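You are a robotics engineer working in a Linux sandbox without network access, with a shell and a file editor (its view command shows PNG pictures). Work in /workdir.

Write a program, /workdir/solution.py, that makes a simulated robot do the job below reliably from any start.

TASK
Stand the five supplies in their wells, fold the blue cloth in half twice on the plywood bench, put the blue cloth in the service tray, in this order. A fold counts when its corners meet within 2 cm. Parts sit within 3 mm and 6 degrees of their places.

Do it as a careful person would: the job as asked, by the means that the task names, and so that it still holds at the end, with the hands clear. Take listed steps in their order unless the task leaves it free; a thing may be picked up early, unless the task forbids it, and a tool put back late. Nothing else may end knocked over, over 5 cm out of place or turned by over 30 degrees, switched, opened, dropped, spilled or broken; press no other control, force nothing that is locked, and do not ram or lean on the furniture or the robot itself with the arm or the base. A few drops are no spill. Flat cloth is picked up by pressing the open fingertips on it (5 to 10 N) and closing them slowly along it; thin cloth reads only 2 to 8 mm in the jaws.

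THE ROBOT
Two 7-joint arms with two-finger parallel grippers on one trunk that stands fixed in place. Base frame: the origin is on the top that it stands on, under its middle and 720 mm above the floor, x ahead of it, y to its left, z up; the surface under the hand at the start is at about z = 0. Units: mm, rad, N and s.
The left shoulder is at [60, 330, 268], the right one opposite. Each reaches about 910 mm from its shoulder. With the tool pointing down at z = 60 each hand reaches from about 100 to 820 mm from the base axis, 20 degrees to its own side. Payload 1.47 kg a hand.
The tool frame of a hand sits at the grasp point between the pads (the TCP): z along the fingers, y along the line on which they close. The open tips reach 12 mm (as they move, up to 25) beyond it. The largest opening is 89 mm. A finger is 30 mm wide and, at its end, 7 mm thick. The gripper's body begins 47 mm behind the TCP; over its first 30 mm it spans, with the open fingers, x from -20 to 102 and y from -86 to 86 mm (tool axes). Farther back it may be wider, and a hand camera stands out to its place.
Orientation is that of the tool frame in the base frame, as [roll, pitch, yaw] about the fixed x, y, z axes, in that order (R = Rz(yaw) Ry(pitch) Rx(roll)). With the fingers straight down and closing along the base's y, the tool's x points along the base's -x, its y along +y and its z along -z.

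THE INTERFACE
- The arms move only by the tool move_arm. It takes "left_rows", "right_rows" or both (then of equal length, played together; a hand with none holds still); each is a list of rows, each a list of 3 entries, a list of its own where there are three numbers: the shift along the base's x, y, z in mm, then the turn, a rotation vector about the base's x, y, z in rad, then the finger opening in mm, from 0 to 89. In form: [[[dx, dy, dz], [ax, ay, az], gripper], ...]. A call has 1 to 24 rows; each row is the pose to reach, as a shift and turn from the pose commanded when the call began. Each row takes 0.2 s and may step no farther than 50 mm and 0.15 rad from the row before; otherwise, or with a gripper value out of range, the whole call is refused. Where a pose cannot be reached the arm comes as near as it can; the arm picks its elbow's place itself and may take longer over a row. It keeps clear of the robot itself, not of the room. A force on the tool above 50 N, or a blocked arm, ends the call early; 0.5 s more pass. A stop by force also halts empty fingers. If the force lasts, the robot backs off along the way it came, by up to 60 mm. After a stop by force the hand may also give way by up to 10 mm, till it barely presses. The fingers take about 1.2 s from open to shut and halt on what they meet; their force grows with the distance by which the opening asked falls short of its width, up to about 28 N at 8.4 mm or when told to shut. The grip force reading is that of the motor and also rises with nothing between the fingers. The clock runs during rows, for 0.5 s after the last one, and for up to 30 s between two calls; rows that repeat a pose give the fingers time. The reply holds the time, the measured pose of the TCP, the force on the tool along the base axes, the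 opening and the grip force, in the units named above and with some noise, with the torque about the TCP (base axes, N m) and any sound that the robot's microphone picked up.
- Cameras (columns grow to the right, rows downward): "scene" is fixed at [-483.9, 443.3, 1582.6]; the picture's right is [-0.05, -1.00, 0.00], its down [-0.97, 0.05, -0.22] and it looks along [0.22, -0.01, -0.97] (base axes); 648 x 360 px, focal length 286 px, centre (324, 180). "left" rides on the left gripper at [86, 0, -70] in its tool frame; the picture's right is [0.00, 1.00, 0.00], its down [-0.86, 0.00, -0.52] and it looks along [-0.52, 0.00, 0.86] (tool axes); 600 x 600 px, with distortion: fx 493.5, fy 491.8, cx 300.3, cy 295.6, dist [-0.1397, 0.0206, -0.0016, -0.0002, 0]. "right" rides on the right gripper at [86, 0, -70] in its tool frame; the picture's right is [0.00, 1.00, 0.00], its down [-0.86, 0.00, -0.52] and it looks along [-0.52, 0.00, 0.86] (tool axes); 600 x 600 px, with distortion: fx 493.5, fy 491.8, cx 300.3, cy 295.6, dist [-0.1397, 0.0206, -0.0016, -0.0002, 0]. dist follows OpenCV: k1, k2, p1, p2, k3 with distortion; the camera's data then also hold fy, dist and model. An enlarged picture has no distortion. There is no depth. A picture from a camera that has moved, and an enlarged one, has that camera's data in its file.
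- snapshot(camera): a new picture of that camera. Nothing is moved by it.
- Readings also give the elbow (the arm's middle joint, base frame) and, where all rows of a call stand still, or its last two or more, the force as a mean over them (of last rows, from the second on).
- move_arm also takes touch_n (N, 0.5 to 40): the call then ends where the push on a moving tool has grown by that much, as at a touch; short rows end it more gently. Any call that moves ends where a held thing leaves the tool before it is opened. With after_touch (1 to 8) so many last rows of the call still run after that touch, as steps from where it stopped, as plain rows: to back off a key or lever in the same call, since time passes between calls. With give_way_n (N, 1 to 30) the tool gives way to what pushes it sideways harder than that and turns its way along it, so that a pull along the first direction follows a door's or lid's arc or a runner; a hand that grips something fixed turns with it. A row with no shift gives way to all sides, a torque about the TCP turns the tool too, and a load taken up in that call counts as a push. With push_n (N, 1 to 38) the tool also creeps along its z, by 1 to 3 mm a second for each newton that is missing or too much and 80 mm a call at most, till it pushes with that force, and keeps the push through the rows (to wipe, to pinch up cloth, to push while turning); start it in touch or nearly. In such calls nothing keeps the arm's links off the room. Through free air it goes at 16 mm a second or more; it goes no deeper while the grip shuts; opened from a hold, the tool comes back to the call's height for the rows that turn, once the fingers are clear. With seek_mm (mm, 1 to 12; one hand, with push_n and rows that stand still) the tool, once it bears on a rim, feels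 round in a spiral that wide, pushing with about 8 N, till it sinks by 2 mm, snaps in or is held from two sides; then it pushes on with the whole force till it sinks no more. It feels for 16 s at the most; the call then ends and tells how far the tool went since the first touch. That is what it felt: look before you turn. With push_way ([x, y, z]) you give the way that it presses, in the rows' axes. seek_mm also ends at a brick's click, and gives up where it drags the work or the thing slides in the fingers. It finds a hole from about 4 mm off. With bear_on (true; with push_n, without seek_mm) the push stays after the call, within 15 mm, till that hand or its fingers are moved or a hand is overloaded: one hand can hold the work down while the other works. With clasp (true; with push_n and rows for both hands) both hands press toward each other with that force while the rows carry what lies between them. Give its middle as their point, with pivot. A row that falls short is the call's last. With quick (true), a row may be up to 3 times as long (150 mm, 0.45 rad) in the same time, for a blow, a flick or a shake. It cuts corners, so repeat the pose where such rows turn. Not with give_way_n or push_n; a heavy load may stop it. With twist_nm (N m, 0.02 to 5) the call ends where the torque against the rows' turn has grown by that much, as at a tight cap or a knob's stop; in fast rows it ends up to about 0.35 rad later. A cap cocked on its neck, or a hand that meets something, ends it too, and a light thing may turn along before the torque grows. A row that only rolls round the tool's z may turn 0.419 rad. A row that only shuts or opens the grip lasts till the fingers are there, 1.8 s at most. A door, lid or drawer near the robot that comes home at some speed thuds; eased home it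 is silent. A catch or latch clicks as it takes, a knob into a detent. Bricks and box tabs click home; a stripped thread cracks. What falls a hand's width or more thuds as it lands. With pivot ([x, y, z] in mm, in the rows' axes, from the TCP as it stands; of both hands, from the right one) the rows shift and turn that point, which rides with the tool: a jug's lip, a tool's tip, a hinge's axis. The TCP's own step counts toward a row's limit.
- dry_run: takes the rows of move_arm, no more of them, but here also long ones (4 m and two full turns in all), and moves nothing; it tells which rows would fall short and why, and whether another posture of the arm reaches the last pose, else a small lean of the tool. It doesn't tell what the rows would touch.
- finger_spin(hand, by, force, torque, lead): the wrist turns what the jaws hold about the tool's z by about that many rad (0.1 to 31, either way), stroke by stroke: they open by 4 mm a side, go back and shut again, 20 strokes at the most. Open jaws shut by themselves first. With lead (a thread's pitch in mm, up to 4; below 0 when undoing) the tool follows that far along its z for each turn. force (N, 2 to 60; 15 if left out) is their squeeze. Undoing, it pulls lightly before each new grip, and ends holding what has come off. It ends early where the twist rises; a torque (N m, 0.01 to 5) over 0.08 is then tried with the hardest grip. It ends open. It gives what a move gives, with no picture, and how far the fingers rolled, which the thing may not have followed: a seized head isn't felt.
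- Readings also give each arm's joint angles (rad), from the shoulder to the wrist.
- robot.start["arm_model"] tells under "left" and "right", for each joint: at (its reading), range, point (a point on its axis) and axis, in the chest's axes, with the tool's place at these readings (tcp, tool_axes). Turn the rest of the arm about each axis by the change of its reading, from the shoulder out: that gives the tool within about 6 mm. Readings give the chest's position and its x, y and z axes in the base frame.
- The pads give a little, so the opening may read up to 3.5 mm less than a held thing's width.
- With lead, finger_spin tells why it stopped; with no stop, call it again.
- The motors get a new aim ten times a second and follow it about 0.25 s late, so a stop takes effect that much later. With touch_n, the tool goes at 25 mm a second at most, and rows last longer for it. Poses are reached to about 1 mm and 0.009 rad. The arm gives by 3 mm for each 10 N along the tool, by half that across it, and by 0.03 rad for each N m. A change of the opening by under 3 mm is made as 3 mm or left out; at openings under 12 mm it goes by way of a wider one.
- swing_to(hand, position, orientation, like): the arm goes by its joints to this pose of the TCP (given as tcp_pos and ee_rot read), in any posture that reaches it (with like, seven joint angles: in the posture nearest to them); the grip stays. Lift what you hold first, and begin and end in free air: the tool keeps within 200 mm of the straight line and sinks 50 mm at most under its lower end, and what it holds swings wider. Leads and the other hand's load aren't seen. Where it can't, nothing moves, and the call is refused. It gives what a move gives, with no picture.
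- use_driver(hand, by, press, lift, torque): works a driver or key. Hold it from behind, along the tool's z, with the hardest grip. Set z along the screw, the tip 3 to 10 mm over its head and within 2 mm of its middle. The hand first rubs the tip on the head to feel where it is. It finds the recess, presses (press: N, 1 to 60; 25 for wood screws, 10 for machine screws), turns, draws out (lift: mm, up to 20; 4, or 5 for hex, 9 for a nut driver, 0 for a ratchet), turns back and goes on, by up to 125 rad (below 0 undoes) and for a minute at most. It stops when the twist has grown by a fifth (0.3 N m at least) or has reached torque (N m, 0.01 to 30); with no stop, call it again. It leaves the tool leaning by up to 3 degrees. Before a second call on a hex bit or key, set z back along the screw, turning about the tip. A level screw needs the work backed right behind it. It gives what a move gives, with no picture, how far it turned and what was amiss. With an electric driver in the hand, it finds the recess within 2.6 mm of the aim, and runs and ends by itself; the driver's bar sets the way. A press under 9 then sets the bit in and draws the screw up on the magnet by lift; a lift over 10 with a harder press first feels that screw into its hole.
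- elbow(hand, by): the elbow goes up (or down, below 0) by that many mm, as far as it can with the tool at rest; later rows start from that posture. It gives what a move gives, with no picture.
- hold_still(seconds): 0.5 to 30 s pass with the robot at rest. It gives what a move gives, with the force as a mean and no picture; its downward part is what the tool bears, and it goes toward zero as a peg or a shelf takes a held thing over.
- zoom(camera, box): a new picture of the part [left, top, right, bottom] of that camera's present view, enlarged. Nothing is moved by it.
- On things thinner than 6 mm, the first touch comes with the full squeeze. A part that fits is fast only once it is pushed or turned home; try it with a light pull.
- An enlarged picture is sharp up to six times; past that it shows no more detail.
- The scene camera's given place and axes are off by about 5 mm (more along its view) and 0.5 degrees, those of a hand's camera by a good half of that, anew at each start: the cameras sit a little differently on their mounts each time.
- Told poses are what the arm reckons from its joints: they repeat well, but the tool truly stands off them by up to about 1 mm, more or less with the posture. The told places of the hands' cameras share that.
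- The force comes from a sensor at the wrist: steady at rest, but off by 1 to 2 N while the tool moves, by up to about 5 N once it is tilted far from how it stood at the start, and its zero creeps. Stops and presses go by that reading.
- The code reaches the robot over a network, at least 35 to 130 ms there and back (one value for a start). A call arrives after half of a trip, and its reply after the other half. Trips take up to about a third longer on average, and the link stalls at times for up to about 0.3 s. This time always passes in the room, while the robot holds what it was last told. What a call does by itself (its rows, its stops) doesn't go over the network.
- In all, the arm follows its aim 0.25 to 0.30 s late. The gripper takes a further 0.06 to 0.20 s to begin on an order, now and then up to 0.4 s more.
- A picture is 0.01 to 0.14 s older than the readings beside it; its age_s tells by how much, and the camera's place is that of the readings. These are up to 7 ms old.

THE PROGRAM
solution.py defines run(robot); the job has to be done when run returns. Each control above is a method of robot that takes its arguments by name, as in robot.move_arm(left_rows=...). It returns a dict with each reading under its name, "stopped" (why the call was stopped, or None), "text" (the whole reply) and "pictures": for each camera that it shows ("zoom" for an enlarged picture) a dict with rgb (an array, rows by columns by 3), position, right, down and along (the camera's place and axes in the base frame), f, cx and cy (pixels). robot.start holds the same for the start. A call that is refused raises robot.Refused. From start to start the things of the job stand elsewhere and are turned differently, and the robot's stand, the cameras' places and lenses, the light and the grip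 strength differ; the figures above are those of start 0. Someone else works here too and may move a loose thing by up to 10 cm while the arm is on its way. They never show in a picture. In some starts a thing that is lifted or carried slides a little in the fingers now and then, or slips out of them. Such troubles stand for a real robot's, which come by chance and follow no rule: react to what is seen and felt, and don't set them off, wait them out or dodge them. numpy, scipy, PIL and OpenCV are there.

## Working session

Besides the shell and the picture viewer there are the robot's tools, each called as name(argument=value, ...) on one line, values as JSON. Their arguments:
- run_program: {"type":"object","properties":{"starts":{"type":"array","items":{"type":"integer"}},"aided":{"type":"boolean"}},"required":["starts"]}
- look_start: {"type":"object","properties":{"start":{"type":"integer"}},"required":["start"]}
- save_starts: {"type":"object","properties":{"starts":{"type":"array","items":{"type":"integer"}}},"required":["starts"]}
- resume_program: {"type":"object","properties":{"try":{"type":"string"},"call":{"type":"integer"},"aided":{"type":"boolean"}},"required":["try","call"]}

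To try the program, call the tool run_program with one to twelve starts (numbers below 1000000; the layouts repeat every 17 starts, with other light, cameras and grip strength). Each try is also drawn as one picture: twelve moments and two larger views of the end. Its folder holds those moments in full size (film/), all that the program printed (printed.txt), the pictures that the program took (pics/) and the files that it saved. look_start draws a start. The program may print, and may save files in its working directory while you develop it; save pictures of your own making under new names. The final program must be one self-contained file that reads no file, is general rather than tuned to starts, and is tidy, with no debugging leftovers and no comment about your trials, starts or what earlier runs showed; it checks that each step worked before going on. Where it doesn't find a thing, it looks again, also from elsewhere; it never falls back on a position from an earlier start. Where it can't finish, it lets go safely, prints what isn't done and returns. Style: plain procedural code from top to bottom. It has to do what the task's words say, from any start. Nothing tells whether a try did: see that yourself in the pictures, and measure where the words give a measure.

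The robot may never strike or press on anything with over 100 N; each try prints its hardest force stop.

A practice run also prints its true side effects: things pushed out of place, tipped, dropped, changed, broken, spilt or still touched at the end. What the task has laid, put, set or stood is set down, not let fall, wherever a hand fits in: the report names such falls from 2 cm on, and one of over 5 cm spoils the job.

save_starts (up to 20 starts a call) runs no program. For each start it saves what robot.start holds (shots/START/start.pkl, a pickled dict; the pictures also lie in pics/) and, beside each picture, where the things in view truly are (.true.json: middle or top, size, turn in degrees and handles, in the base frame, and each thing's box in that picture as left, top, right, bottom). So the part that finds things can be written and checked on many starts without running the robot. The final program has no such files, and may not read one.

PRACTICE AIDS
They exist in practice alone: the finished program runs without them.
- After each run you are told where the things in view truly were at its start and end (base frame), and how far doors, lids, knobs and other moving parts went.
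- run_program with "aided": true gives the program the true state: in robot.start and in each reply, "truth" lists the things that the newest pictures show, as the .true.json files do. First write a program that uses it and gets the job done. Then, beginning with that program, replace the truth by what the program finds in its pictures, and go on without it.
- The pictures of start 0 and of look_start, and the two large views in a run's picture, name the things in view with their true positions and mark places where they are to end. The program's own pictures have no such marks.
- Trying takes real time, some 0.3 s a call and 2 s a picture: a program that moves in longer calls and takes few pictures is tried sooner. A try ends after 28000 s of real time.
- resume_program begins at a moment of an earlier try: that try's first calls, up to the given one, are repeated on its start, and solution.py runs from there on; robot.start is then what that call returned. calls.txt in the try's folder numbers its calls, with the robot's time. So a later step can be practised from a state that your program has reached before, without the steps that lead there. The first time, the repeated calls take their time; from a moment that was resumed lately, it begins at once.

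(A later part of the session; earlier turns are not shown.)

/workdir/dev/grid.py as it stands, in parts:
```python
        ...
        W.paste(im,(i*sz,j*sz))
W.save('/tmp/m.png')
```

run_program(starts=[0,1,2,3,4,5,6,7,8,9,12,15], aided=true)

```text
start 0: the program ran to its end; ended at 309 s after 125 calls; force stops 0; side effects: none; picture: runs/027_start0/film.png
truly, at the start (base frame, mm): contact spray can middle [162.0, -55.0, 62.0], turned 104.0 degrees; flux bottle middle [249.0, 13.0, 47.0], turned -58.0 degrees; solder tube middle [131.0, 18.0, 47.0], turned -116.0 degrees; paste jar middle [175.0, 136.0, 36.0], turned -151.0 degrees; blue cloth middle [616.0, -557.0, 20.0], its own corners [[680.0, -662.0, 4.0], [686.0, -559.0, 2.0], [576.0, -476.0, 1.0], [577.0, -641.0, 5.0]], 24% lying open; plywood bench top [134.0, -219.0, 0.0], turned 135.0 degrees; service tray top [370.0, -153.0, 4.0], turned 135.0 degrees; service tray middle [346.0, -177.0, 15.0], turned 135.0 degrees; supplies mat middle [203.0, 25.0, 6.0], turned 136.0 degrees
truly, at the end (base frame, mm): contact spray can middle [162.0, -55.0, 62.0], turned 104.0 degrees; flux bottle middle [213.0, -22.0, 28.0], turned -46.0 degrees; solder tube middle [131.0, 18.0, 47.0], turned -116.0 degrees; glue tube middle [215.0, 48.0, 22.0], turned 138.0 degrees; paste jar middle [175.0, 136.0, 36.0], turned -151.0 degrees; blue cloth middle [515.0, -470.0, 7.0], its own corners [[633.0, -289.0, 17.0], [473.0, -432.0, 1.0], [391.0, -563.0, 9.0], [529.0, -490.0, 5.0]], 36% lying open; plywood bench top [134.0, -219.0, 0.0], turned 135.0 degrees; service tray top [371.0, -154.0, 4.0], turned 135.0 degrees; supplies mat middle [203.0, 25.0, 6.0], turned 136.0 degrees
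not flat 308

start 1: the program crashed; ended at 159 s after 66 calls; force stops 0; side effects: screen cloth is still touched; picture: runs/027_start1/film.png
truly, at the start (base frame, mm): contact spray can middle [99.0, 173.0, 62.0], turned 23.0 degrees; flux bottle middle [139.0, 110.0, 47.0], turned 151.0 degrees; glue tube middle [10.0, 170.0, 10.0], turned 43.0 degrees; paste jar middle [194.0, 144.0, 36.0], turned -33.0 degrees; blue cloth middle [483.0, -496.0, 21.0], its own corners [[532.0, -598.0, 8.0], [554.0, -506.0, 1.0], [461.0, -427.0, 1.0], [420.0, -587.0, 9.0]], 22% lying open; plywood bench top [64.0, -148.0, 0.0], turned 135.0 degrees; service tray top [300.0, -82.0, 4.0], turned 135.0 degrees; service tray middle [276.0, -106.0, 15.0], turned 135.0 degrees; supplies mat middle [134.0, 106.0, 6.0], turned 135.0 degrees
truly, at the end (base frame, mm): blue cloth middle [446.0, -395.0, 176.0], its own corners [[439.0, -418.0, 1.0], [434.0, -338.0, 97.0], [418.0, -353.0, 294.0], [453.0, -346.0, 130.0]], 8% lying open; plywood bench top [64.0, -148.0, 0.0], turned 135.0 degrees
Traceback (most recent call last):
  File "solution.py", line 517, in run
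    middles = spread_cloth()
  File "solution.py", line 463, in spread_cloth
    tip = min(ring, key=lambda t: heading(t[0] - hold)) if ring else max(tips, key=lambda t: size(t[0] - hold))
                                                                     ~~~^^^^^^^^^^^^^^^^^^^^^^^^^^^^^^^^^^^^^^^
ValueError: max() iterable argument is empty

start 2: the program ran to its end; ended at 254 s after 103 calls; force stops 0; side effects: none; picture: runs/027_start2/film.png
truly, at the start (base frame, mm): contact spray can middle [147.0, -28.0, 62.0], turned -109.0 degrees; flux bottle middle [65.0, 171.0, 16.0], turned 45.0 degrees; solder tube middle [249.0, 184.0, 12.0], turned -36.0 degrees; glue tube middle [120.0, 214.0, 10.0], turned 40.0 degrees; paste jar middle [124.0, 49.0, 36.0], turned 52.0 degrees; blue cloth middle [532.0, -486.0, 24.0], its own corners [[607.0, -559.0, 3.0], [600.0, -480.0, 1.0], [505.0, -403.0, 2.0], [486.0, -577.0, 1.0]], 19% lying open; plywood bench top [99.0, -184.0, 0.0], turned 135.0 degrees; service tray top [335.0, -117.0, 4.0], turned 135.0 degrees; service tray middle [311.0, -141.0, 15.0], turned 135.0 degrees; supplies mat middle [170.0, 71.0, 6.0], turned 135.0 degrees
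truly, at the end (base frame, mm): contact spray can middle [147.0, -28.0, 62.0], turned -109.0 degrees; flux bottle middle [65.0, 171.0, 16.0], turned 45.0 degrees; solder tube middle [249.0, 184.0, 12.0], turned -36.0 degrees; glue tube middle [120.0, 214.0, 10.0], turned 40.0 degrees; paste jar middle [124.0, 49.0, 36.0], turned 52.0 degrees; blue cloth middle [537.0, -337.0, 4.0], its own corners [[666.0, -201.0, 1.0], [639.0, -227.0, 1.0], [541.0, -520.0, 9.0], [560.0, -505.0, 4.0]], 49% lying open; plywood bench top [99.0, -184.0, 0.0], turned 135.0 degrees; service tray top [335.0, -117.0, 4.0], turned 135.0 degrees; supplies mat middle [170.0, 71.0, 6.0], turned 135.0 degrees; service tray middle [311.0, -141.0, 15.0], turned 135.0 degrees
flat 254

start 3: the program crashed; ended at 335 s after 136 calls; force stops 0; side effects: screen cloth is still touched; picture: runs/027_start3/film.png
truly, at the start (base frame, mm): contact spray can middle [182.0, -20.0, 62.0], turned 41.0 degrees; flux bottle middle [325.0, 113.0, 16.0], turned 134.0 degrees; paste jar middle [181.0, 157.0, 36.0], turned 10.0 degrees; blue cloth middle [650.0, -525.0, 22.0], its own corners [[656.0, -648.0, 17.0], [724.0, -587.0, 17.0], [642.0, -451.0, 2.0], [537.0, -532.0, 1.0]], 21% lying open; plywood bench top [134.0, -219.0, 0.0], turned 135.0 degrees; service tray top [370.0, -153.0, 4.0], turned 135.0 degrees; service tray middle [346.0, -177.0, 15.0], turned 135.0 degrees; supplies mat middle [184.0, 44.0, 6.0], turned 134.0 degrees
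truly, at the end (base frame, mm): contact spray can middle [182.0, -20.0, 62.0], turned 41.0 degrees; flux bottle middle [325.0, 113.0, 16.0], turned 134.0 degrees; blue cloth middle [438.0, -376.0, 137.0], its own corners [[427.0, -351.0, 309.0], [395.0, -409.0, 42.0], [399.0, -356.0, 23.0], [394.0, -363.0, 83.0]], 8% lying open; plywood bench top [134.0, -219.0, 0.0], turned 135.0 degrees; service tray top [370.0, -153.0, 4.0], turned 135.0 degrees; service tray middle [346.0, -177.0, 15.0], turned 135.0 degrees
Traceback (most recent call last):
  File "solution.py", line 517, in run
    middles = spread_cloth()
  File "solution.py", line 470, in spread_cloth
    if side_middles(outline) or not holds_cloth('left'):
       ~~~~~~~~~~~~^^^^^^^^^
  File "solution.py", line 318, in side_middles
    tips = [tip[0] for tip in tips_of(outline) if tip[2] < 0.33]
                              ~~~~~~~^^^^^^^^^
  File "solution.py", line 286, in tips_of
    pixels = np.round(outline - outline.min(0) + radius + 1).astype(np.int32)
                                ^^^^^^^^^^^
AttributeError: 'NoneType' object has no attribute 'min'

start 4: the program crashed; ended at 153 s after 61 calls; force stops 0; side effects: screen cloth is still touched; picture: runs/027_start4/film.png
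truly, at the start (base frame, mm): contact spray can middle [235.0, 30.0, 62.0], turned 41.0 degrees; flux bottle middle [128.0, -6.0, 47.0], turned 164.0 degrees; solder tube middle [314.0, 61.0, 47.0], turned -116.0 degrees; glue tube middle [131.0, -85.0, 10.0], turned 129.0 degrees; blue cloth middle [640.0, -556.0, 21.0], its own corners [[640.0, -674.0, 1.0], [713.0, -604.0, 1.0], [637.0, -485.0, 1.0], [590.0, -624.0, 6.0]], 21% lying open; plywood bench top [134.0, -219.0, 0.0], turned 135.0 degrees; service tray top [370.0, -153.0, 4.0], turned 135.0 degrees; service tray middle [346.0, -177.0, 15.0], turned 135.0 degrees; supplies mat middle [176.0, 69.0, 6.0], turned 131.0 degrees
truly, at the end (base frame, mm): contact spray can middle [235.0, 30.0, 62.0], turned 41.0 degrees; flux bottle middle [128.0, -6.0, 47.0], turned 164.0 degrees; glue tube middle [131.0, -85.0, 10.0], turned 129.0 degrees; blue cloth middle [698.0, -261.0, 14.0], its own corners [[808.0, -404.0, 1.0], [682.0, -295.0, 9.0], [598.0, -141.0, 15.0], [689.0, -190.0, 1.0]], 22% lying open; plywood bench top [134.0, -219.0, 0.0], turned 135.0 degrees; service tray top [370.0, -153.0, 4.0], turned 135.0 degrees; service tray middle [346.0, -177.0, 15.0], turned 135.0 degrees
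Traceback (most recent call last):
  File "solution.py", line 517, in run
    middles = spread_cloth()
  File "solution.py", line 463, in spread_cloth
    tip = min(ring, key=lambda t: heading(t[0] - hold)) if ring else max(tips, key=lambda t: size(t[0] - hold))
                                                                     ~~~^^^^^^^^^^^^^^^^^^^^^^^^^^^^^^^^^^^^^^^
ValueError: max() iterable argument is empty

start 5: the program ran to its end; ended at 483 s after 204 calls; force stops 0; side effects: none; picture: runs/027_start5/film.png
truly, at the start (base frame, mm): contact spray can middle [87.0, -57.0, 19.0], turned 140.0 degrees; flux bottle middle [132.0, 176.0, 47.0], turned 153.0 degrees; paste jar middle [249.0, 142.0, 36.0], turned -78.0 degrees; blue cloth middle [589.0, -484.0, 22.0], its own corners [[658.0, -576.0, 10.0], [662.0, -492.0, 1.0], [576.0, -359.0, 2.0], [535.0, -576.0, 1.0]], 23% lying open; plywood bench top [99.0, -184.0, 0.0], turned 135.0 degrees; service tray top [335.0, -117.0, 4.0], turned 135.0 degrees; service tray middle [311.0, -141.0, 15.0], turned 135.0 degrees; supplies mat middle [183.0, 85.0, 6.0], turned 141.0 degrees
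truly, at the end (base frame, mm): contact spray can middle [87.0, -57.0, 19.0], turned 140.0 degrees; flux bottle middle [132.0, 176.0, 47.0], turned 153.0 degrees; paste jar middle [249.0, 142.0, 36.0], turned -78.0 degrees; blue cloth middle [492.0, -410.0, 8.0], its own corners [[563.0, -326.0, 1.0], [603.0, -425.0, 1.0], [481.0, -589.0, 2.0], [501.0, -298.0, 13.0]], 38% lying open; plywood bench top [99.0, -184.0, 0.0], turned 135.0 degrees; service tray top [335.0, -117.0, 4.0], turned 135.0 degrees; supplies mat middle [183.0, 85.0, 6.0], turned 141.0 degrees; service tray middle [311.0, -141.0, 15.0], turned 135.0 degrees
not flat 483

start 6: the program ran to its end; ended at 529 s after 222 calls; force stops 0; side effects: none; picture: runs/027_start6/film.png
truly, at the start (base frame, mm): contact spray can middle [184.0, 59.0, 62.0], turned 41.0 degrees; flux bottle middle [196.0, -39.0, 47.0], turned -137.0 degrees; solder tube middle [183.0, 159.0, 47.0], turned -149.0 degrees; glue tube middle [263.0, 112.0, 42.0], turned -81.0 degrees; paste jar middle [240.0, 6.0, 36.0], turned -123.0 degrees; blue cloth middle [583.0, -537.0, 22.0], its own corners [[600.0, -658.0, 1.0], [649.0, -555.0, 1.0], [581.0, -459.0, 1.0], [526.0, -615.0, 2.0]], 22% lying open; service tray top [370.0, -153.0, 4.0], turned 135.0 degrees; service tray middle [346.0, -177.0, 15.0], turned 135.0 degrees; supplies mat middle [198.0, 42.0, 6.0], turned 134.0 degrees
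truly, at the end (base frame, mm): contact spray can middle [184.0, 59.0, 62.0], turned 41.0 degrees; flux bottle middle [196.0, -39.0, 47.0], turned -137.0 degrees; solder tube middle [183.0, 159.0, 47.0], turned -149.0 degrees; glue tube middle [263.0, 112.0, 42.0], turned -81.0 degrees; paste jar middle [240.0, 6.0, 36.0], turned -123.0 degrees; blue cloth middle [675.0, -339.0, 7.0], its own corners [[638.0, -110.0, 13.0], [595.0, -380.0, 14.0], [779.0, -553.0, 1.0], [599.0, -372.0, 1.0]], 39% lying open; plywood bench top [134.0, -219.0, 0.0], turned 135.0 degrees; service tray top [370.0, -153.0, 4.0], turned 135.0 degrees; supplies mat middle [198.0, 42.0, 6.0], turned 134.0 degrees
not flat 529

start 7: the program ran to its end; ended at 478 s after 200 calls; force stops 0; side effects: none; picture: runs/027_start7/film.png
truly, at the start (base frame, mm): contact spray can middle [141.0, -39.0, 62.0], turned -34.0 degrees; flux bottle middle [105.0, 116.0, 47.0], turned -11.0 degrees; solder tube middle [122.0, 40.0, 47.0], turned 132.0 degrees; glue tube middle [243.0, 185.0, 10.0], turned -52.0 degrees; paste jar middle [233.0, 48.0, 36.0], turned 19.0 degrees; blue cloth middle [528.0, -497.0, 20.0], its own corners [[628.0, -580.0, 9.0], [605.0, -502.0, 1.0], [489.0, -401.0, 1.0], [509.0, -562.0, 26.0]], 24% lying open; plywood bench top [99.0, -184.0, 0.0], turned 135.0 degrees; service tray top [335.0, -117.0, 4.0], turned 135.0 degrees; service tray middle [311.0, -141.0, 15.0], turned 135.0 degrees; supplies mat middle [163.0, 76.0, 6.0], turned 132.0 degrees
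truly, at the end (base frame, mm): contact spray can middle [141.0, -39.0, 62.0], turned -34.0 degrees; flux bottle middle [105.0, 116.0, 47.0], turned -11.0 degrees; solder tube middle [122.0, 40.0, 47.0], turned 132.0 degrees; glue tube middle [243.0, 185.0, 10.0], turned -52.0 degrees; paste jar middle [233.0, 48.0, 36.0], turned 19.0 degrees; blue cloth middle [684.0, -302.0, 12.0], its own corners [[795.0, -488.0, 13.0], [632.0, -342.0, 4.0], [574.0, -155.0, 19.0], [622.0, -316.0, 1.0]], 23% lying open; plywood bench top [99.0, -184.0, 0.0], turned 135.0 degrees; service tray top [335.0, -117.0, 4.0], turned 135.0 degrees; supplies mat middle [163.0, 76.0, 6.0], turned 132.0 degrees; service tray middle [311.0, -141.0, 15.0], turned 135.0 degrees
not flat 478

start 8: the program ran to its end; ended at 354 s after 175 calls; force stops 0; side effects: none; picture: runs/027_start8/film.png
truly, at the start (base frame, mm): contact spray can middle [76.0, 152.0, 19.0], turned -132.0 degrees; flux bottle middle [118.0, 45.0, 47.0], turned 135.0 degrees; solder tube middle [151.0, -103.0, 12.0], turned 139.0 degrees; glue tube middle [312.0, 3.0, 42.0], turned -110.0 degrees; paste jar middle [273.0, 175.0, 22.0], turned -47.0 degrees; blue cloth middle [590.0, -598.0, 21.0], its own corners [[658.0, -687.0, 8.0], [667.0, -590.0, 1.0], [561.0, -501.0, 1.0], [540.0, -690.0, 1.0]], 20% lying open; plywood bench top [134.0, -219.0, 0.0], turned 135.0 degrees; service tray top [370.0, -153.0, 4.0], turned 135.0 degrees; service tray middle [346.0, -177.0, 15.0], turned 135.0 degrees; supplies mat middle [205.0, 35.0, 6.0], turned 135.0 degrees
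truly, at the end (base frame, mm): contact spray can middle [76.0, 152.0, 19.0], turned -132.0 degrees; flux bottle middle [118.0, 45.0, 47.0], turned 135.0 degrees; glue tube middle [312.0, 3.0, 42.0], turned -110.0 degrees; paste jar middle [273.0, 175.0, 22.0], turned -47.0 degrees; blue cloth middle [534.0, -464.0, 10.0], its own corners [[684.0, -356.0, 1.0], [500.0, -330.0, 3.0], [383.0, -616.0, 4.0], [592.0, -416.0, 32.0]], 40% lying open; plywood bench top [134.0, -219.0, 0.0], turned 135.0 degrees; service tray top [370.0, -153.0, 4.0], turned 135.0 degrees; supplies mat middle [205.0, 35.0, 6.0], turned 135.0 degrees
not flat 354

start 9: the program crashed; ended at 429 s after 188 calls; force stops 1, the hardest at 50 N; side effects: screen cloth is still touched; picture: runs/027_start9/film.png
truly, at the start (base frame, mm): contact spray can middle [290.0, 58.0, 62.0], turned -96.0 degrees; flux bottle middle [159.0, -37.0, 47.0], turned -71.0 degrees; solder tube middle [236.0, 121.0, 47.0], turned -118.0 degrees; glue tube middle [118.0, 16.0, 42.0], turned 119.0 degrees; paste jar middle [198.0, 58.0, 36.0], turned 125.0 degrees; blue cloth middle [648.0, -522.0, 22.0], its own corners [[683.0, -641.0, 5.0], [724.0, -525.0, 1.0], [661.0, -422.0, 1.0], [553.0, -574.0, 1.0]], 21% lying open; service tray top [370.0, -153.0, 4.0], turned 135.0 degrees; service tray middle [346.0, -177.0, 15.0], turned 135.0 degrees; supplies mat middle [203.0, 56.0, 6.0], turned 124.0 degrees
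truly, at the end (base frame, mm): contact spray can middle [290.0, 58.0, 62.0], turned -96.0 degrees; flux bottle middle [159.0, -37.0, 47.0], turned -71.0 degrees; solder tube middle [236.0, 121.0, 47.0], turned -118.0 degrees; glue tube middle [118.0, 16.0, 42.0], turned 119.0 degrees; paste jar middle [198.0, 58.0, 36.0], turned 125.0 degrees; blue cloth middle [389.0, -395.0, 100.0], its own corners [[356.0, -398.0, 9.0], [398.0, -355.0, 295.0], [380.0, -420.0, 11.0], [369.0, -467.0, 1.0]], 13% lying open; service tray top [370.0, -153.0, 4.0], turned 135.0 degrees; service tray middle [346.0, -177.0, 15.0], turned 135.0 degrees
Traceback (most recent call last):
  File "solution.py", line 517, in run
    middles = spread_cloth()
  File "solution.py", line 463, in spread_cloth
    tip = min(ring, key=lambda t: heading(t[0] - hold)) if ring else max(tips, key=lambda t: size(t[0] - hold))
                                                                     ~~~^^^^^^^^^^^^^^^^^^^^^^^^^^^^^^^^^^^^^^^
ValueError: max() iterable argument is empty

start 12: the program ran to its end; ended at 159 s after 69 calls; force stops 0; side effects: none; picture: runs/027_start12/film.png
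truly, at the start (base frame, mm): contact spray can middle [378.0, 98.0, 19.0], turned 134.0 degrees; solder tube middle [273.0, -32.0, 47.0], turned 105.0 degrees; paste jar middle [191.0, 27.0, 36.0], turned -174.0 degrees; blue cloth middle [538.0, -599.0, 20.0], its own corners [[578.0, -715.0, 1.0], [611.0, -613.0, 1.0], [508.0, -500.0, 1.0], [458.0, -667.0, 22.0]], 24% lying open; service tray top [370.0, -153.0, 4.0], turned 135.0 degrees; service tray middle [346.0, -177.0, 15.0], turned 135.0 degrees; supplies mat middle [211.0, 40.0, 6.0], turned 134.0 degrees
truly, at the end (base frame, mm): contact spray can middle [378.0, 98.0, 19.0], turned 134.0 degrees; solder tube middle [273.0, -32.0, 47.0], turned 105.0 degrees; paste jar middle [191.0, 27.0, 36.0], turned -174.0 degrees; blue cloth middle [565.0, -362.0, 3.0], its own corners [[685.0, -223.0, 1.0], [681.0, -257.0, 1.0], [577.0, -542.0, 8.0], [524.0, -489.0, 1.0]], 50% lying open; plywood bench top [134.0, -219.0, 0.0], turned 135.0 degrees; service tray top [361.0, -147.0, 4.0], turned 137.0 degrees; supplies mat middle [211.0, 40.0, 6.0], turned 134.0 degrees; service tray middle [337.0, -172.0, 15.0], turned 137.0 degrees
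flat 159

start 15: the program ran to its end; ended at 571 s after 251 calls; force stops 0; side effects: none; picture: runs/027_start15/film.png
truly, at the start (base frame, mm): contact spray can middle [216.0, 65.0, 62.0], turned -113.0 degrees; flux bottle middle [114.0, 159.0, 47.0], turned 14.0 degrees; solder tube middle [125.0, 67.0, 47.0], turned 105.0 degrees; glue tube middle [171.0, 123.0, 42.0], turned 141.0 degrees; paste jar middle [237.0, 149.0, 36.0], turned 62.0 degrees; blue cloth middle [558.0, -431.0, 22.0], its own corners [[617.0, -528.0, 10.0], [620.0, -424.0, 1.0], [548.0, -343.0, 1.0], [523.0, -533.0, 2.0]], 20% lying open; plywood bench top [134.0, -149.0, 0.0], turned 135.0 degrees; service tray top [371.0, -82.0, 4.0], turned 135.0 degrees; service tray middle [346.0, -106.0, 15.0], turned 135.0 degrees; supplies mat middle [197.0, 119.0, 6.0], turned 135.0 degrees
truly, at the end (base frame, mm): contact spray can middle [216.0, 65.0, 62.0], turned -113.0 degrees; solder tube middle [125.0, 67.0, 47.0], turned 105.0 degrees; blue cloth middle [705.0, -266.0, 9.0], its own corners [[621.0, -357.0, 4.0], [863.0, -408.0, 14.0], [683.0, -236.0, 1.0], [629.0, -145.0, 1.0]], 45% lying open; plywood bench top [134.0, -149.0, 0.0], turned 135.0 degrees; service tray top [371.0, -82.0, 4.0], turned 135.0 degrees; supplies mat middle [197.0, 119.0, 6.0], turned 135.0 degrees; service tray middle [346.0, -106.0, 15.0], turned 135.0 degrees
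not flat 571
```

```bash
cd /workdir; cat > dev/seq.py <<'EOF'
import sys,glob,cv2,numpy as np
# seq.py run starts... : rows of top views
run=sys.argv[1]; n=int(sys.argv[2]); rows=[]
sz=int(1560/n)
for s in sys.argv[3:]:
    s,_,k0=s.partition(':'); k0=int(k0 or 0)
    fs=sorted(glob.glob(f'/workdir/runs/{run}_start{s}/K*.png'))[k0:k0+n]; ims=[]
    for f in fs:
        im=cv2.imread(f); H,W=im.shape[:2]
        im=im[60:760,max(0,W-640):W-60]; im=cv2.resize(im,(sz,int(sz*700/580)),interpolation=cv2.INTER_AREA)
        cv2.putText(im,s+' '+f.split('/')[-1][1:-4],(2,12),0,0.4,(0,255,255),1); ims.append(im)
    ims+=[np.zeros((int(sz*700/580),sz,3),np.uint8)]*(n-len(ims)); rows.append(np.hstack(ims))
cv2.imwrite('/tmp/m.png',np.vstack(rows))
EOF
python3 dev/seq.py 027 8 0 1 2 4 5 12
```

```text
(no output)
```

View /tmp/m.png

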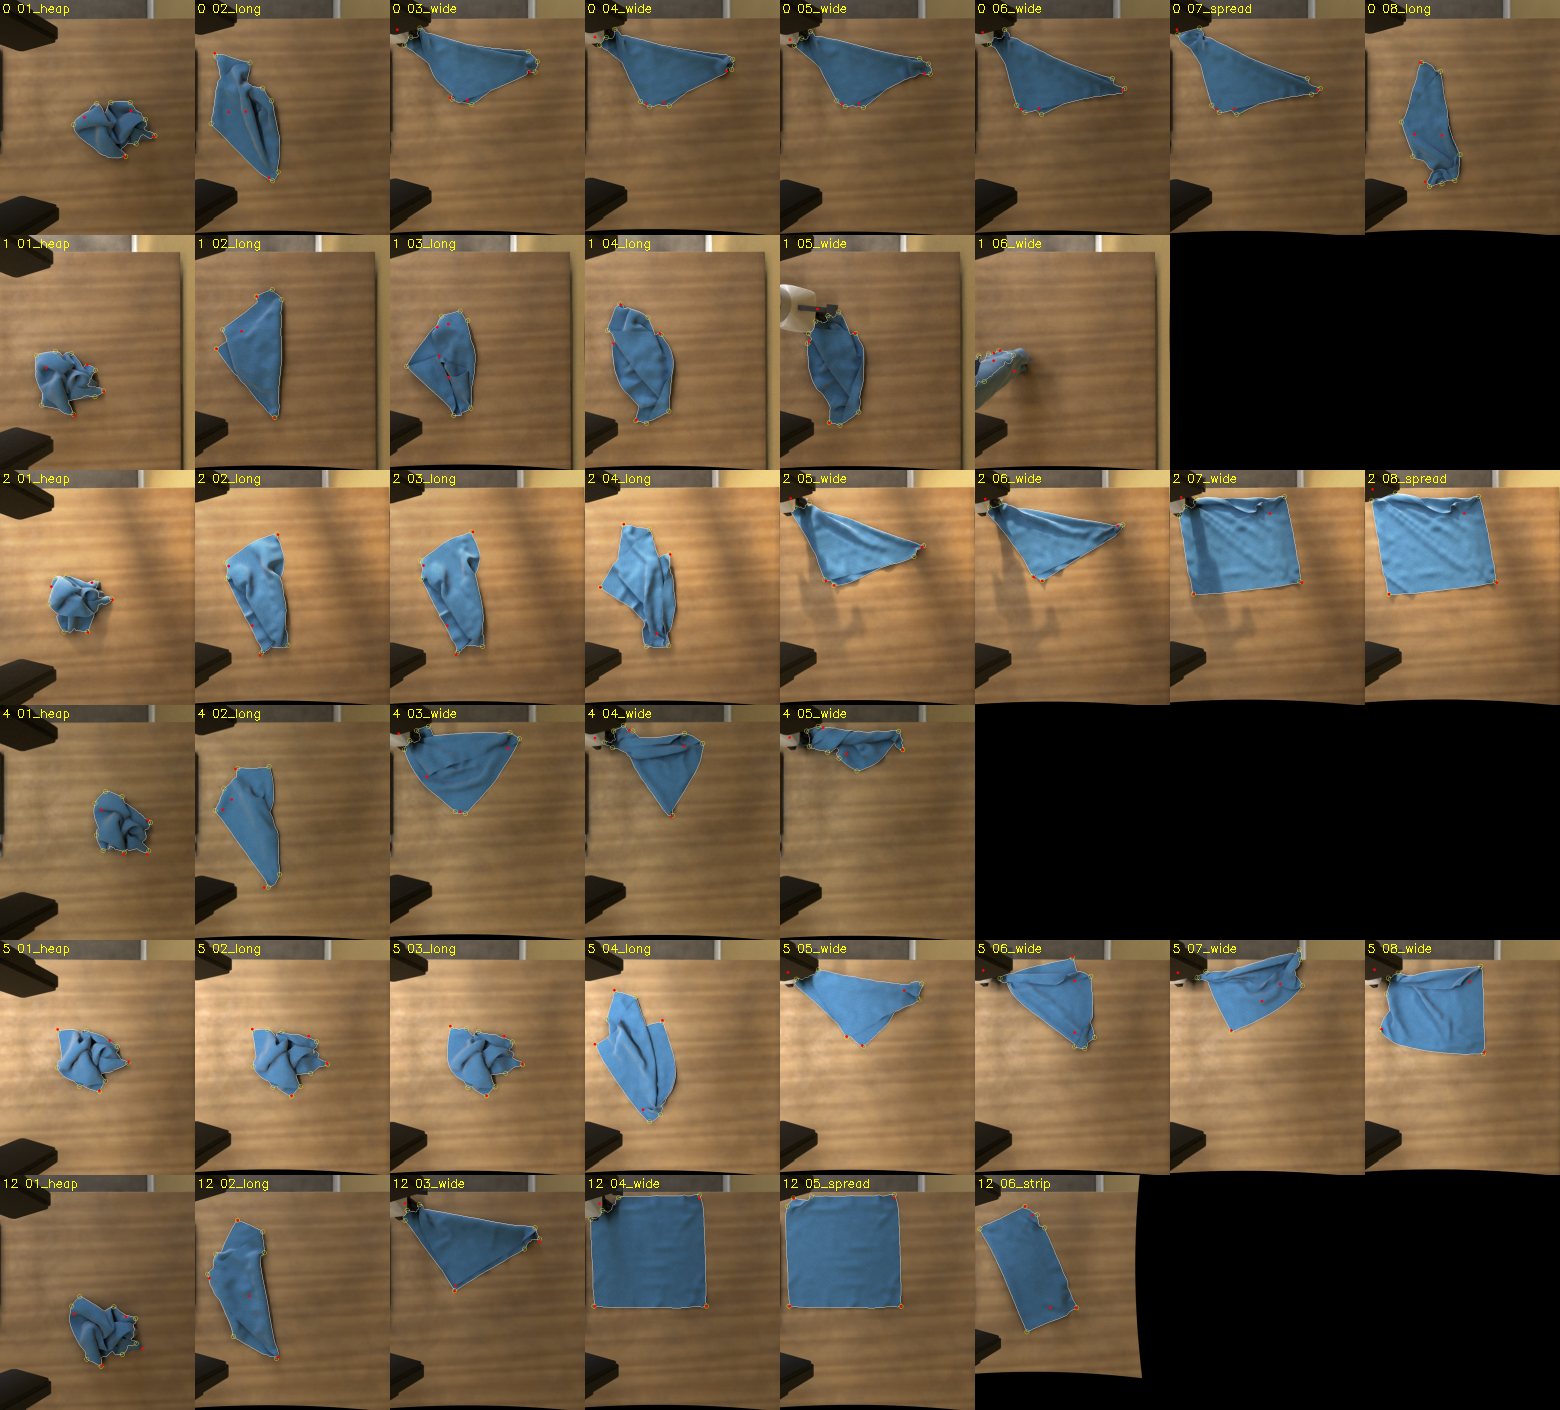

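```bash
cd /workdir; python3 dev/seq.py 027 10 3 6 6:10 7 7:10 9 15 15:10; grep -h -A1 -B0 ">>" runs/027_start*/log.txt | grep ">>" | sed 's/[0-9.]\+/N/g' | cut -c1-140 | sort | uniq -c | sort -rn | head -12; grep -h "swing refused" runs/027_start*/log.txt | wc -l; grep -h "pinched" runs/027_start*/log.txt | tr -d "{}' " | sed 's/pinched//' | tr '\n' ' '
```

```text
     64     >> stopped in row N (right hand): the force on the tool changed by as much as was asked; the commanded pose now lies on the row's line, 
      9     >> right hand out of reach, approached as far as the arm can: row N (row N: the arm is stretched; short by N mm and N rad)
      6     >> left hand out of reach, approached as far as the arm can: row N (row N: the arm would meet the other arm; short by N mm and N rad)
      6     >> left hand out of reach, approached as far as the arm can: row N (row N: the arm is stretched; short by N mm and N rad)
      4     >> stopped in row N (right hand): the held thing left the tool; the commanded pose is now the measured one
      3     >> the left forearm leant on something, up to N N
      3     >> right hand out of reach, approached as far as the arm can: row N (row N: the arm would meet the other arm; short by N mm and N rad)
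      2     >> the left wrist leant on something, up to N N
      2     >> right hand out of reach, approached as far as the arm can: row N (row N: joint N at its end (N is at the shoulder); short by N mm and
      1     >> stopped in row N (left hand): the held thing left the tool; the commanded pose is now the measured one
      1     >> stopped in row N (left hand): the arm was blocked; the commanded pose is now the measured one
      1     >> stopped in row N (left hand): the arm was blocked (hand on something outside); the commanded pose is now the measured one
2
right:5.7 left:4.6 right:2.3 right:7.2 right:6.5 right:8.0 right:2.7 left:14.1 right:0.0 left:0.0 right:7.1 right:2.8 right:5.6 left:2.0 right:1.3 right:2.0 right:5.8 left:2.6 right:3.2 right:1.9 left:1.6,right:2.6 right:0.0 right:6.8 left:1.9 right:4.9 right:2.3 right:1.9 right:8.0 right:6.8 left:6.5 right:9.1 right:3.4 right:0.0 right:1.9 right:8.4 right:2.7 right:5.3 right:6.1 left:1.9 right:2.3 right:0.0 right:0.0 right:0.0 right:6.9 right:1.2 right:2.1 left:4.4 right:9.2 right:3.7 right:8.5 left:2.3,right:2.3 right:7.6 left:2.0 right:4.5 right:5.9 right:7.6 right:7.3 right:3.1 left:4.8 right:7.3 right:3.9 right:2.0 right:5.2 left:4.0 right:4.8 right:2.3 right:7.6 right:0.0 right:1.5 right:4.0 left:2.1 right:5.1 right:2.9 right:6.1 right:2.5 right:6.8 left:5.5 right:2.1 right:7.6 right:6.5 right:2.9 right:6.8 right:7.6 left:0.0 right:2.4 left:2.4 right:7.2 right:7.2 right:3.2 right:5.6 right:0.0 left:2.4 right:3.2 right:1.9 right:0.0 right:1.9 right:7.2 left:6.1 right:25.6 right:6.7 right:4.8 right:3.2 right:4.1 left:9.9 right:2.0 right:6.1 right:4.8 right:6.5 right:3.1 right:5.4 right:8.5 left:0.0 right:2.0 left:2.0 right:4.1 right:2.7 right:2.0 right:10.9 right:2.0 left:2.4 right:2.4 right:2.0 right:1.2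 right:2.0 right:8.8 right:1.2 right:1.2 right:1.2 left:37.2 right:1.6 right:1.2 right:1.2 right:1.2 left:37.2 right:1.6 left:0.0 right:2.3 right:0.4 right:2.3 left:8.5 right:2.0 right:4.3 right:3.6 right:1.6 right:14.0 right:2.3 left:2.3 right:2.9 right:1.6 right:1.3 
```

View /tmp/m.png

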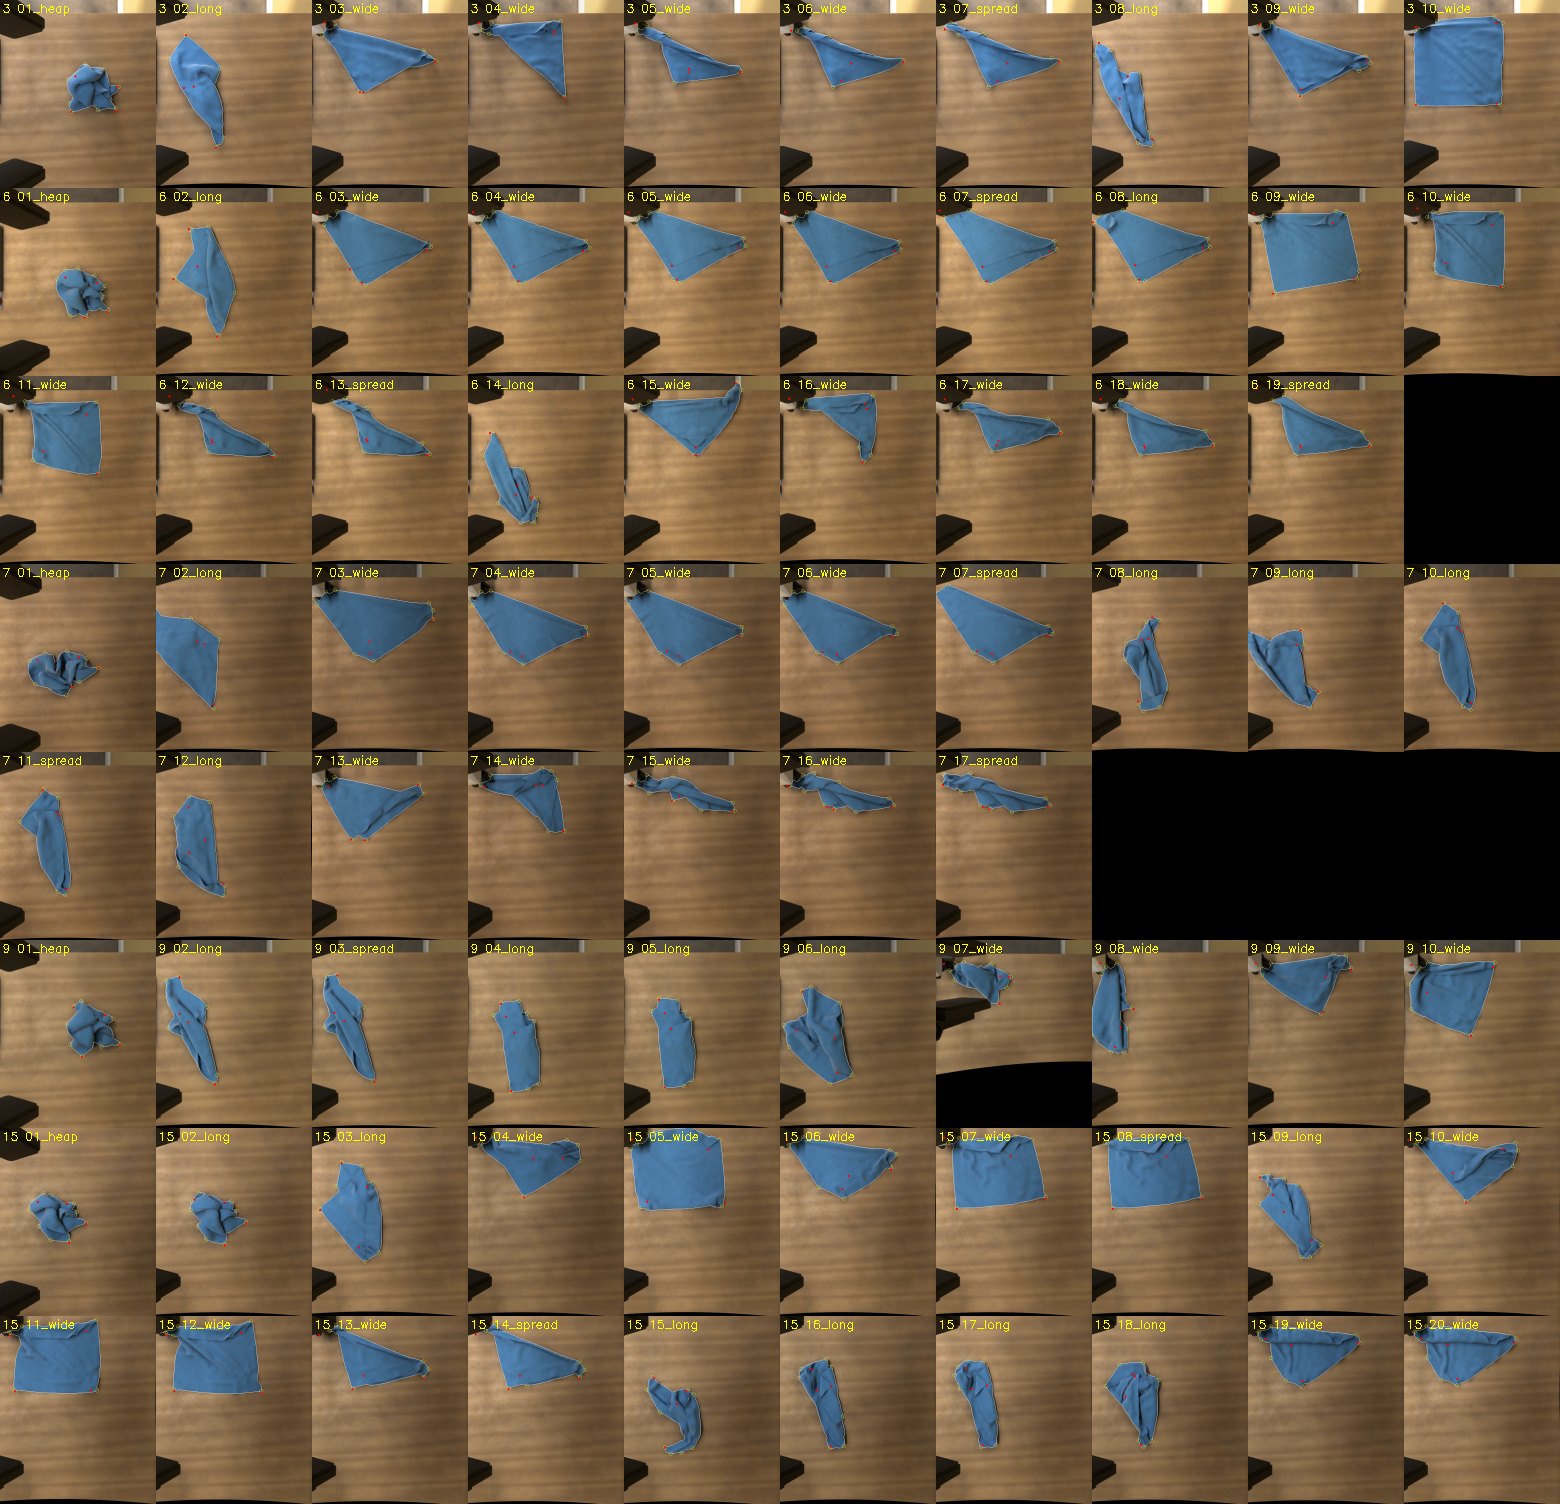

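```bash
cd /workdir; for s in 12 2; do grep -A22 "CLOTH spread" runs/027_start$s/log.txt | grep -v swing | cut -c1-140 | grep -E "CLOTH|pinched|>>|edges"; grep "CLOTH strip" runs/027_start$s/log.txt; done; grep -A32 "CLOTH spread" runs/027_start12/log.txt | tail -22 | cut -c1-120;  python3 - <<'EOF'
import cv2,numpy as np,glob
fs=['027_start12/K05_spread','027_start12/K06_strip','027_start2/K08_spread','027_start2/K09_strip','027_start3/K10_wide','027_start7/K04_wide']
ims=[]
for f in fs:
    im=cv2.imread(f'runs/{f}.png'); W=im.shape[1]; ims.append(im[80:560,W-636:W-156])
cv2.imwrite('/tmp/m.png',np.vstack([np.hstack(ims[:3]),np.hstack(ims[3:])]))
EOF
```

```text
   CLOTH spread 120 [[523, 30, 10], [535, 351, 1], [831, 351, 19], [851, 28, 5]] [321, 297, 324, 328, 445, 452] 0.96 19.0
   edges [520.  29.] [851.  28.] [0.99, 1.0, 1.0]
   pinched {'left': 1.6, 'right': 2.6}
   CLOTH hang 147 [[678, 332, 37], [697, 325, 23], [849, 52, 30], [810, 38, 26]] [25, 313, 41, 322, 328, 309] 0.1 190.0
   CLOTH strip 159 [[642, 327, 1], [663, 300, 1], [791, 25, 8], [716, 25, 1]] [34, 303, 75, 311, 337, 280] 0.5 15.0
   CLOTH spread 209 [[513, 363, 1], [561, 51, 13], [882, 85, 1], [786, 291, 2]] [316, 323, 227, 282, 463, 328] 0.83 21.0
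   edges [510. 329.] [827. 341.] [0.7, 0.0, 0.0]
   edges [561.  49.] [877.  88.] [1.01, 1.0, 1.0]
   pinched {'left': 2.3, 'right': 2.3}
   CLOTH hang 240 [[665, 354, 33], [655, 326, 33], [782, 35, 29], [797, 69, 30]] [30, 317, 36, 315, 340, 294] 0.11 190.0
   CLOTH strip 254 [[613, 329, 1], [612, 291, 1], [750, 15, 9], [753, 39, 4]] [37, 309, 25, 322, 343, 289] 0.49 16.0
 125.3  l [534.1 189.6 136.3] l[12.  0.] y180 F[ 0.4 -0.1  0.7] w35.5 q[0.9, 0.9, 0.0, 1.1, -0.0, 1.0, 0.1]
 127.2 swing r [830.9 190.5 134.1] l[-0. -0.] y180 F[0.6 0.2 0.4] w89.0 q[-0.2, 0.8, 0.0, 1.1, 0.0, 1.2, 0.6]
 128.6  r [830.4 189.4 135.2] l[0. 0.] y180 F[-0.1 -0.1 -0.2] w36.5 q[-0.2, 0.8, 0.0, 1.1, 0.0, 1.2, 0.6]
 130.2  l [535.1 190.2  36.2] l[12. -0.] y180 F[ 0.6 -0.2  0.4] w35.5 q[0.9, 1.0, 0.0, 1.1, -0.0, 0.8, 0.2]
 130.2  r [830.1 189.9  33. ] l[-0.  0.] y180 F[0.4 0.4 0.2] w36.5 q[-0.2, 0.9, -0.0, 1.2, 0.0, 1.0, 0.6]
 140.2  l [540.5 190.8  28.5] l[13. -0.] y180 F[1.3 0.7 6.7] w1.6 q[0.9, 1.0, 0.0, 1.1, -0.0, 0.8, 0.1]
 140.2  r [831.5 191.6  26.2] l[0. 0.] y180 F[-0.8  0.2  5.8] w2.6 q[-0.2, 0.9, -0.0, 1.2, 0.0, 1.0, 0.6]
   pinched {'left': 1.6, 'right': 2.6}
 142.6  l [536.3 190.8 216.9] l[16. -2.] y180 F[1.1 0.6 0.4] w1.6 q[0.9, 0.8, 0.0, 1.1, -0.0, 1.0, 0.1]
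 142.6  r [829.2 189.  216.4] l[1. 1.] y180 F[-0.8  0.1 -0.5] w2.6 q[-0.2, 0.7, -0.0, 1.0, 0.0, 1.4, 0.6]
 147.3  l [672.8 313.2 184.7] l[87.  4.] y115 F[ 0.8 -2.3  0.2] w1.6 q[0.9, 1.4, -0.5, 0.9, 0.1, -0.6, -0.8]
 147.3  r [820.1  55.2 202.5] l[-0.  0.] y115 F[-0.1  0.4 -0.2] w2.6 q[-0.2, 0.5, -0.2, 1.5, 0.1, 1.2, 1.5]
   CLOTH hang 147 [[678, 332, 37], [697, 325, 23], [849, 52, 30], [810, 38, 26]] [25, 313, 41, 322, 328, 309] 0.1 190.0
 150.4  l [524.9 237.7  31.8] l[15. -1.] y115 F[ 0.9 -0.4  2. ] w1.6 q[0.6, 0.9, 0.3, 1.3, -0.4, 0.7, -0.9]
 150.4  r [650.8 -22.8  31.2] l[0. 0.] y115 F[-0.1  0.4  0. ] w2.6 q[-0.1, 0.2, -0.3, 2.5, 0.1, 0.5, 1.5]
 152.6  l [492.3 221.9 141.8] l[15. -1.] y115 F[0.5 0.4 0.3] w31.7 q[0.6, 0.7, 0.4, 1.5, -0.4, 0.8, -0.9]
 152.6  r [617.8 -38.4 140.6] l[0. 0.] y115 F[-0.1  0.4 -0.4] w31.7 q[-0.1, -0.2, -0.3, 2.5, -0.1, 0.8, 1.6]
 154.9 swing l [200.1 380.  329.7] l[20. -0.] y180 F[ 0.7 -0.1  0.5] w31.7 q[-0.4, -0.7, 0.7, 2.3, 0.7, 1.2, -0.8]
 156.2  l [200.3 380.  329.7] l[20.  0.] y180 F[0.8 0.3 0.6] w39.7 q[-0.4, -0.7, 0.7, 2.3, 0.7, 1.2, -0.8]
 158.0 swing r [625.3 142.2 376.4] l[31.  0.] y180 F[-1.3 -0.1  0.1] w31.7 q[0.7, -0.3, -0.5, 2.0, -0.7, 1.2, 1.2]
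 159.3  r [625.1 142.7 374.9] l[31. -0.] y180 F[-1.4  0.1 -0.2] w88.3 q[0.7, -0.3, -0.5, 2.0, -0.7, 1.2, 1.2]
   CLOTH strip 159 [[642, 327, 1], [663, 300, 1], [791, 25, 8], [716, 25, 1]] [34, 303, 75, 311, 337, 280] 0.5 15.0
```

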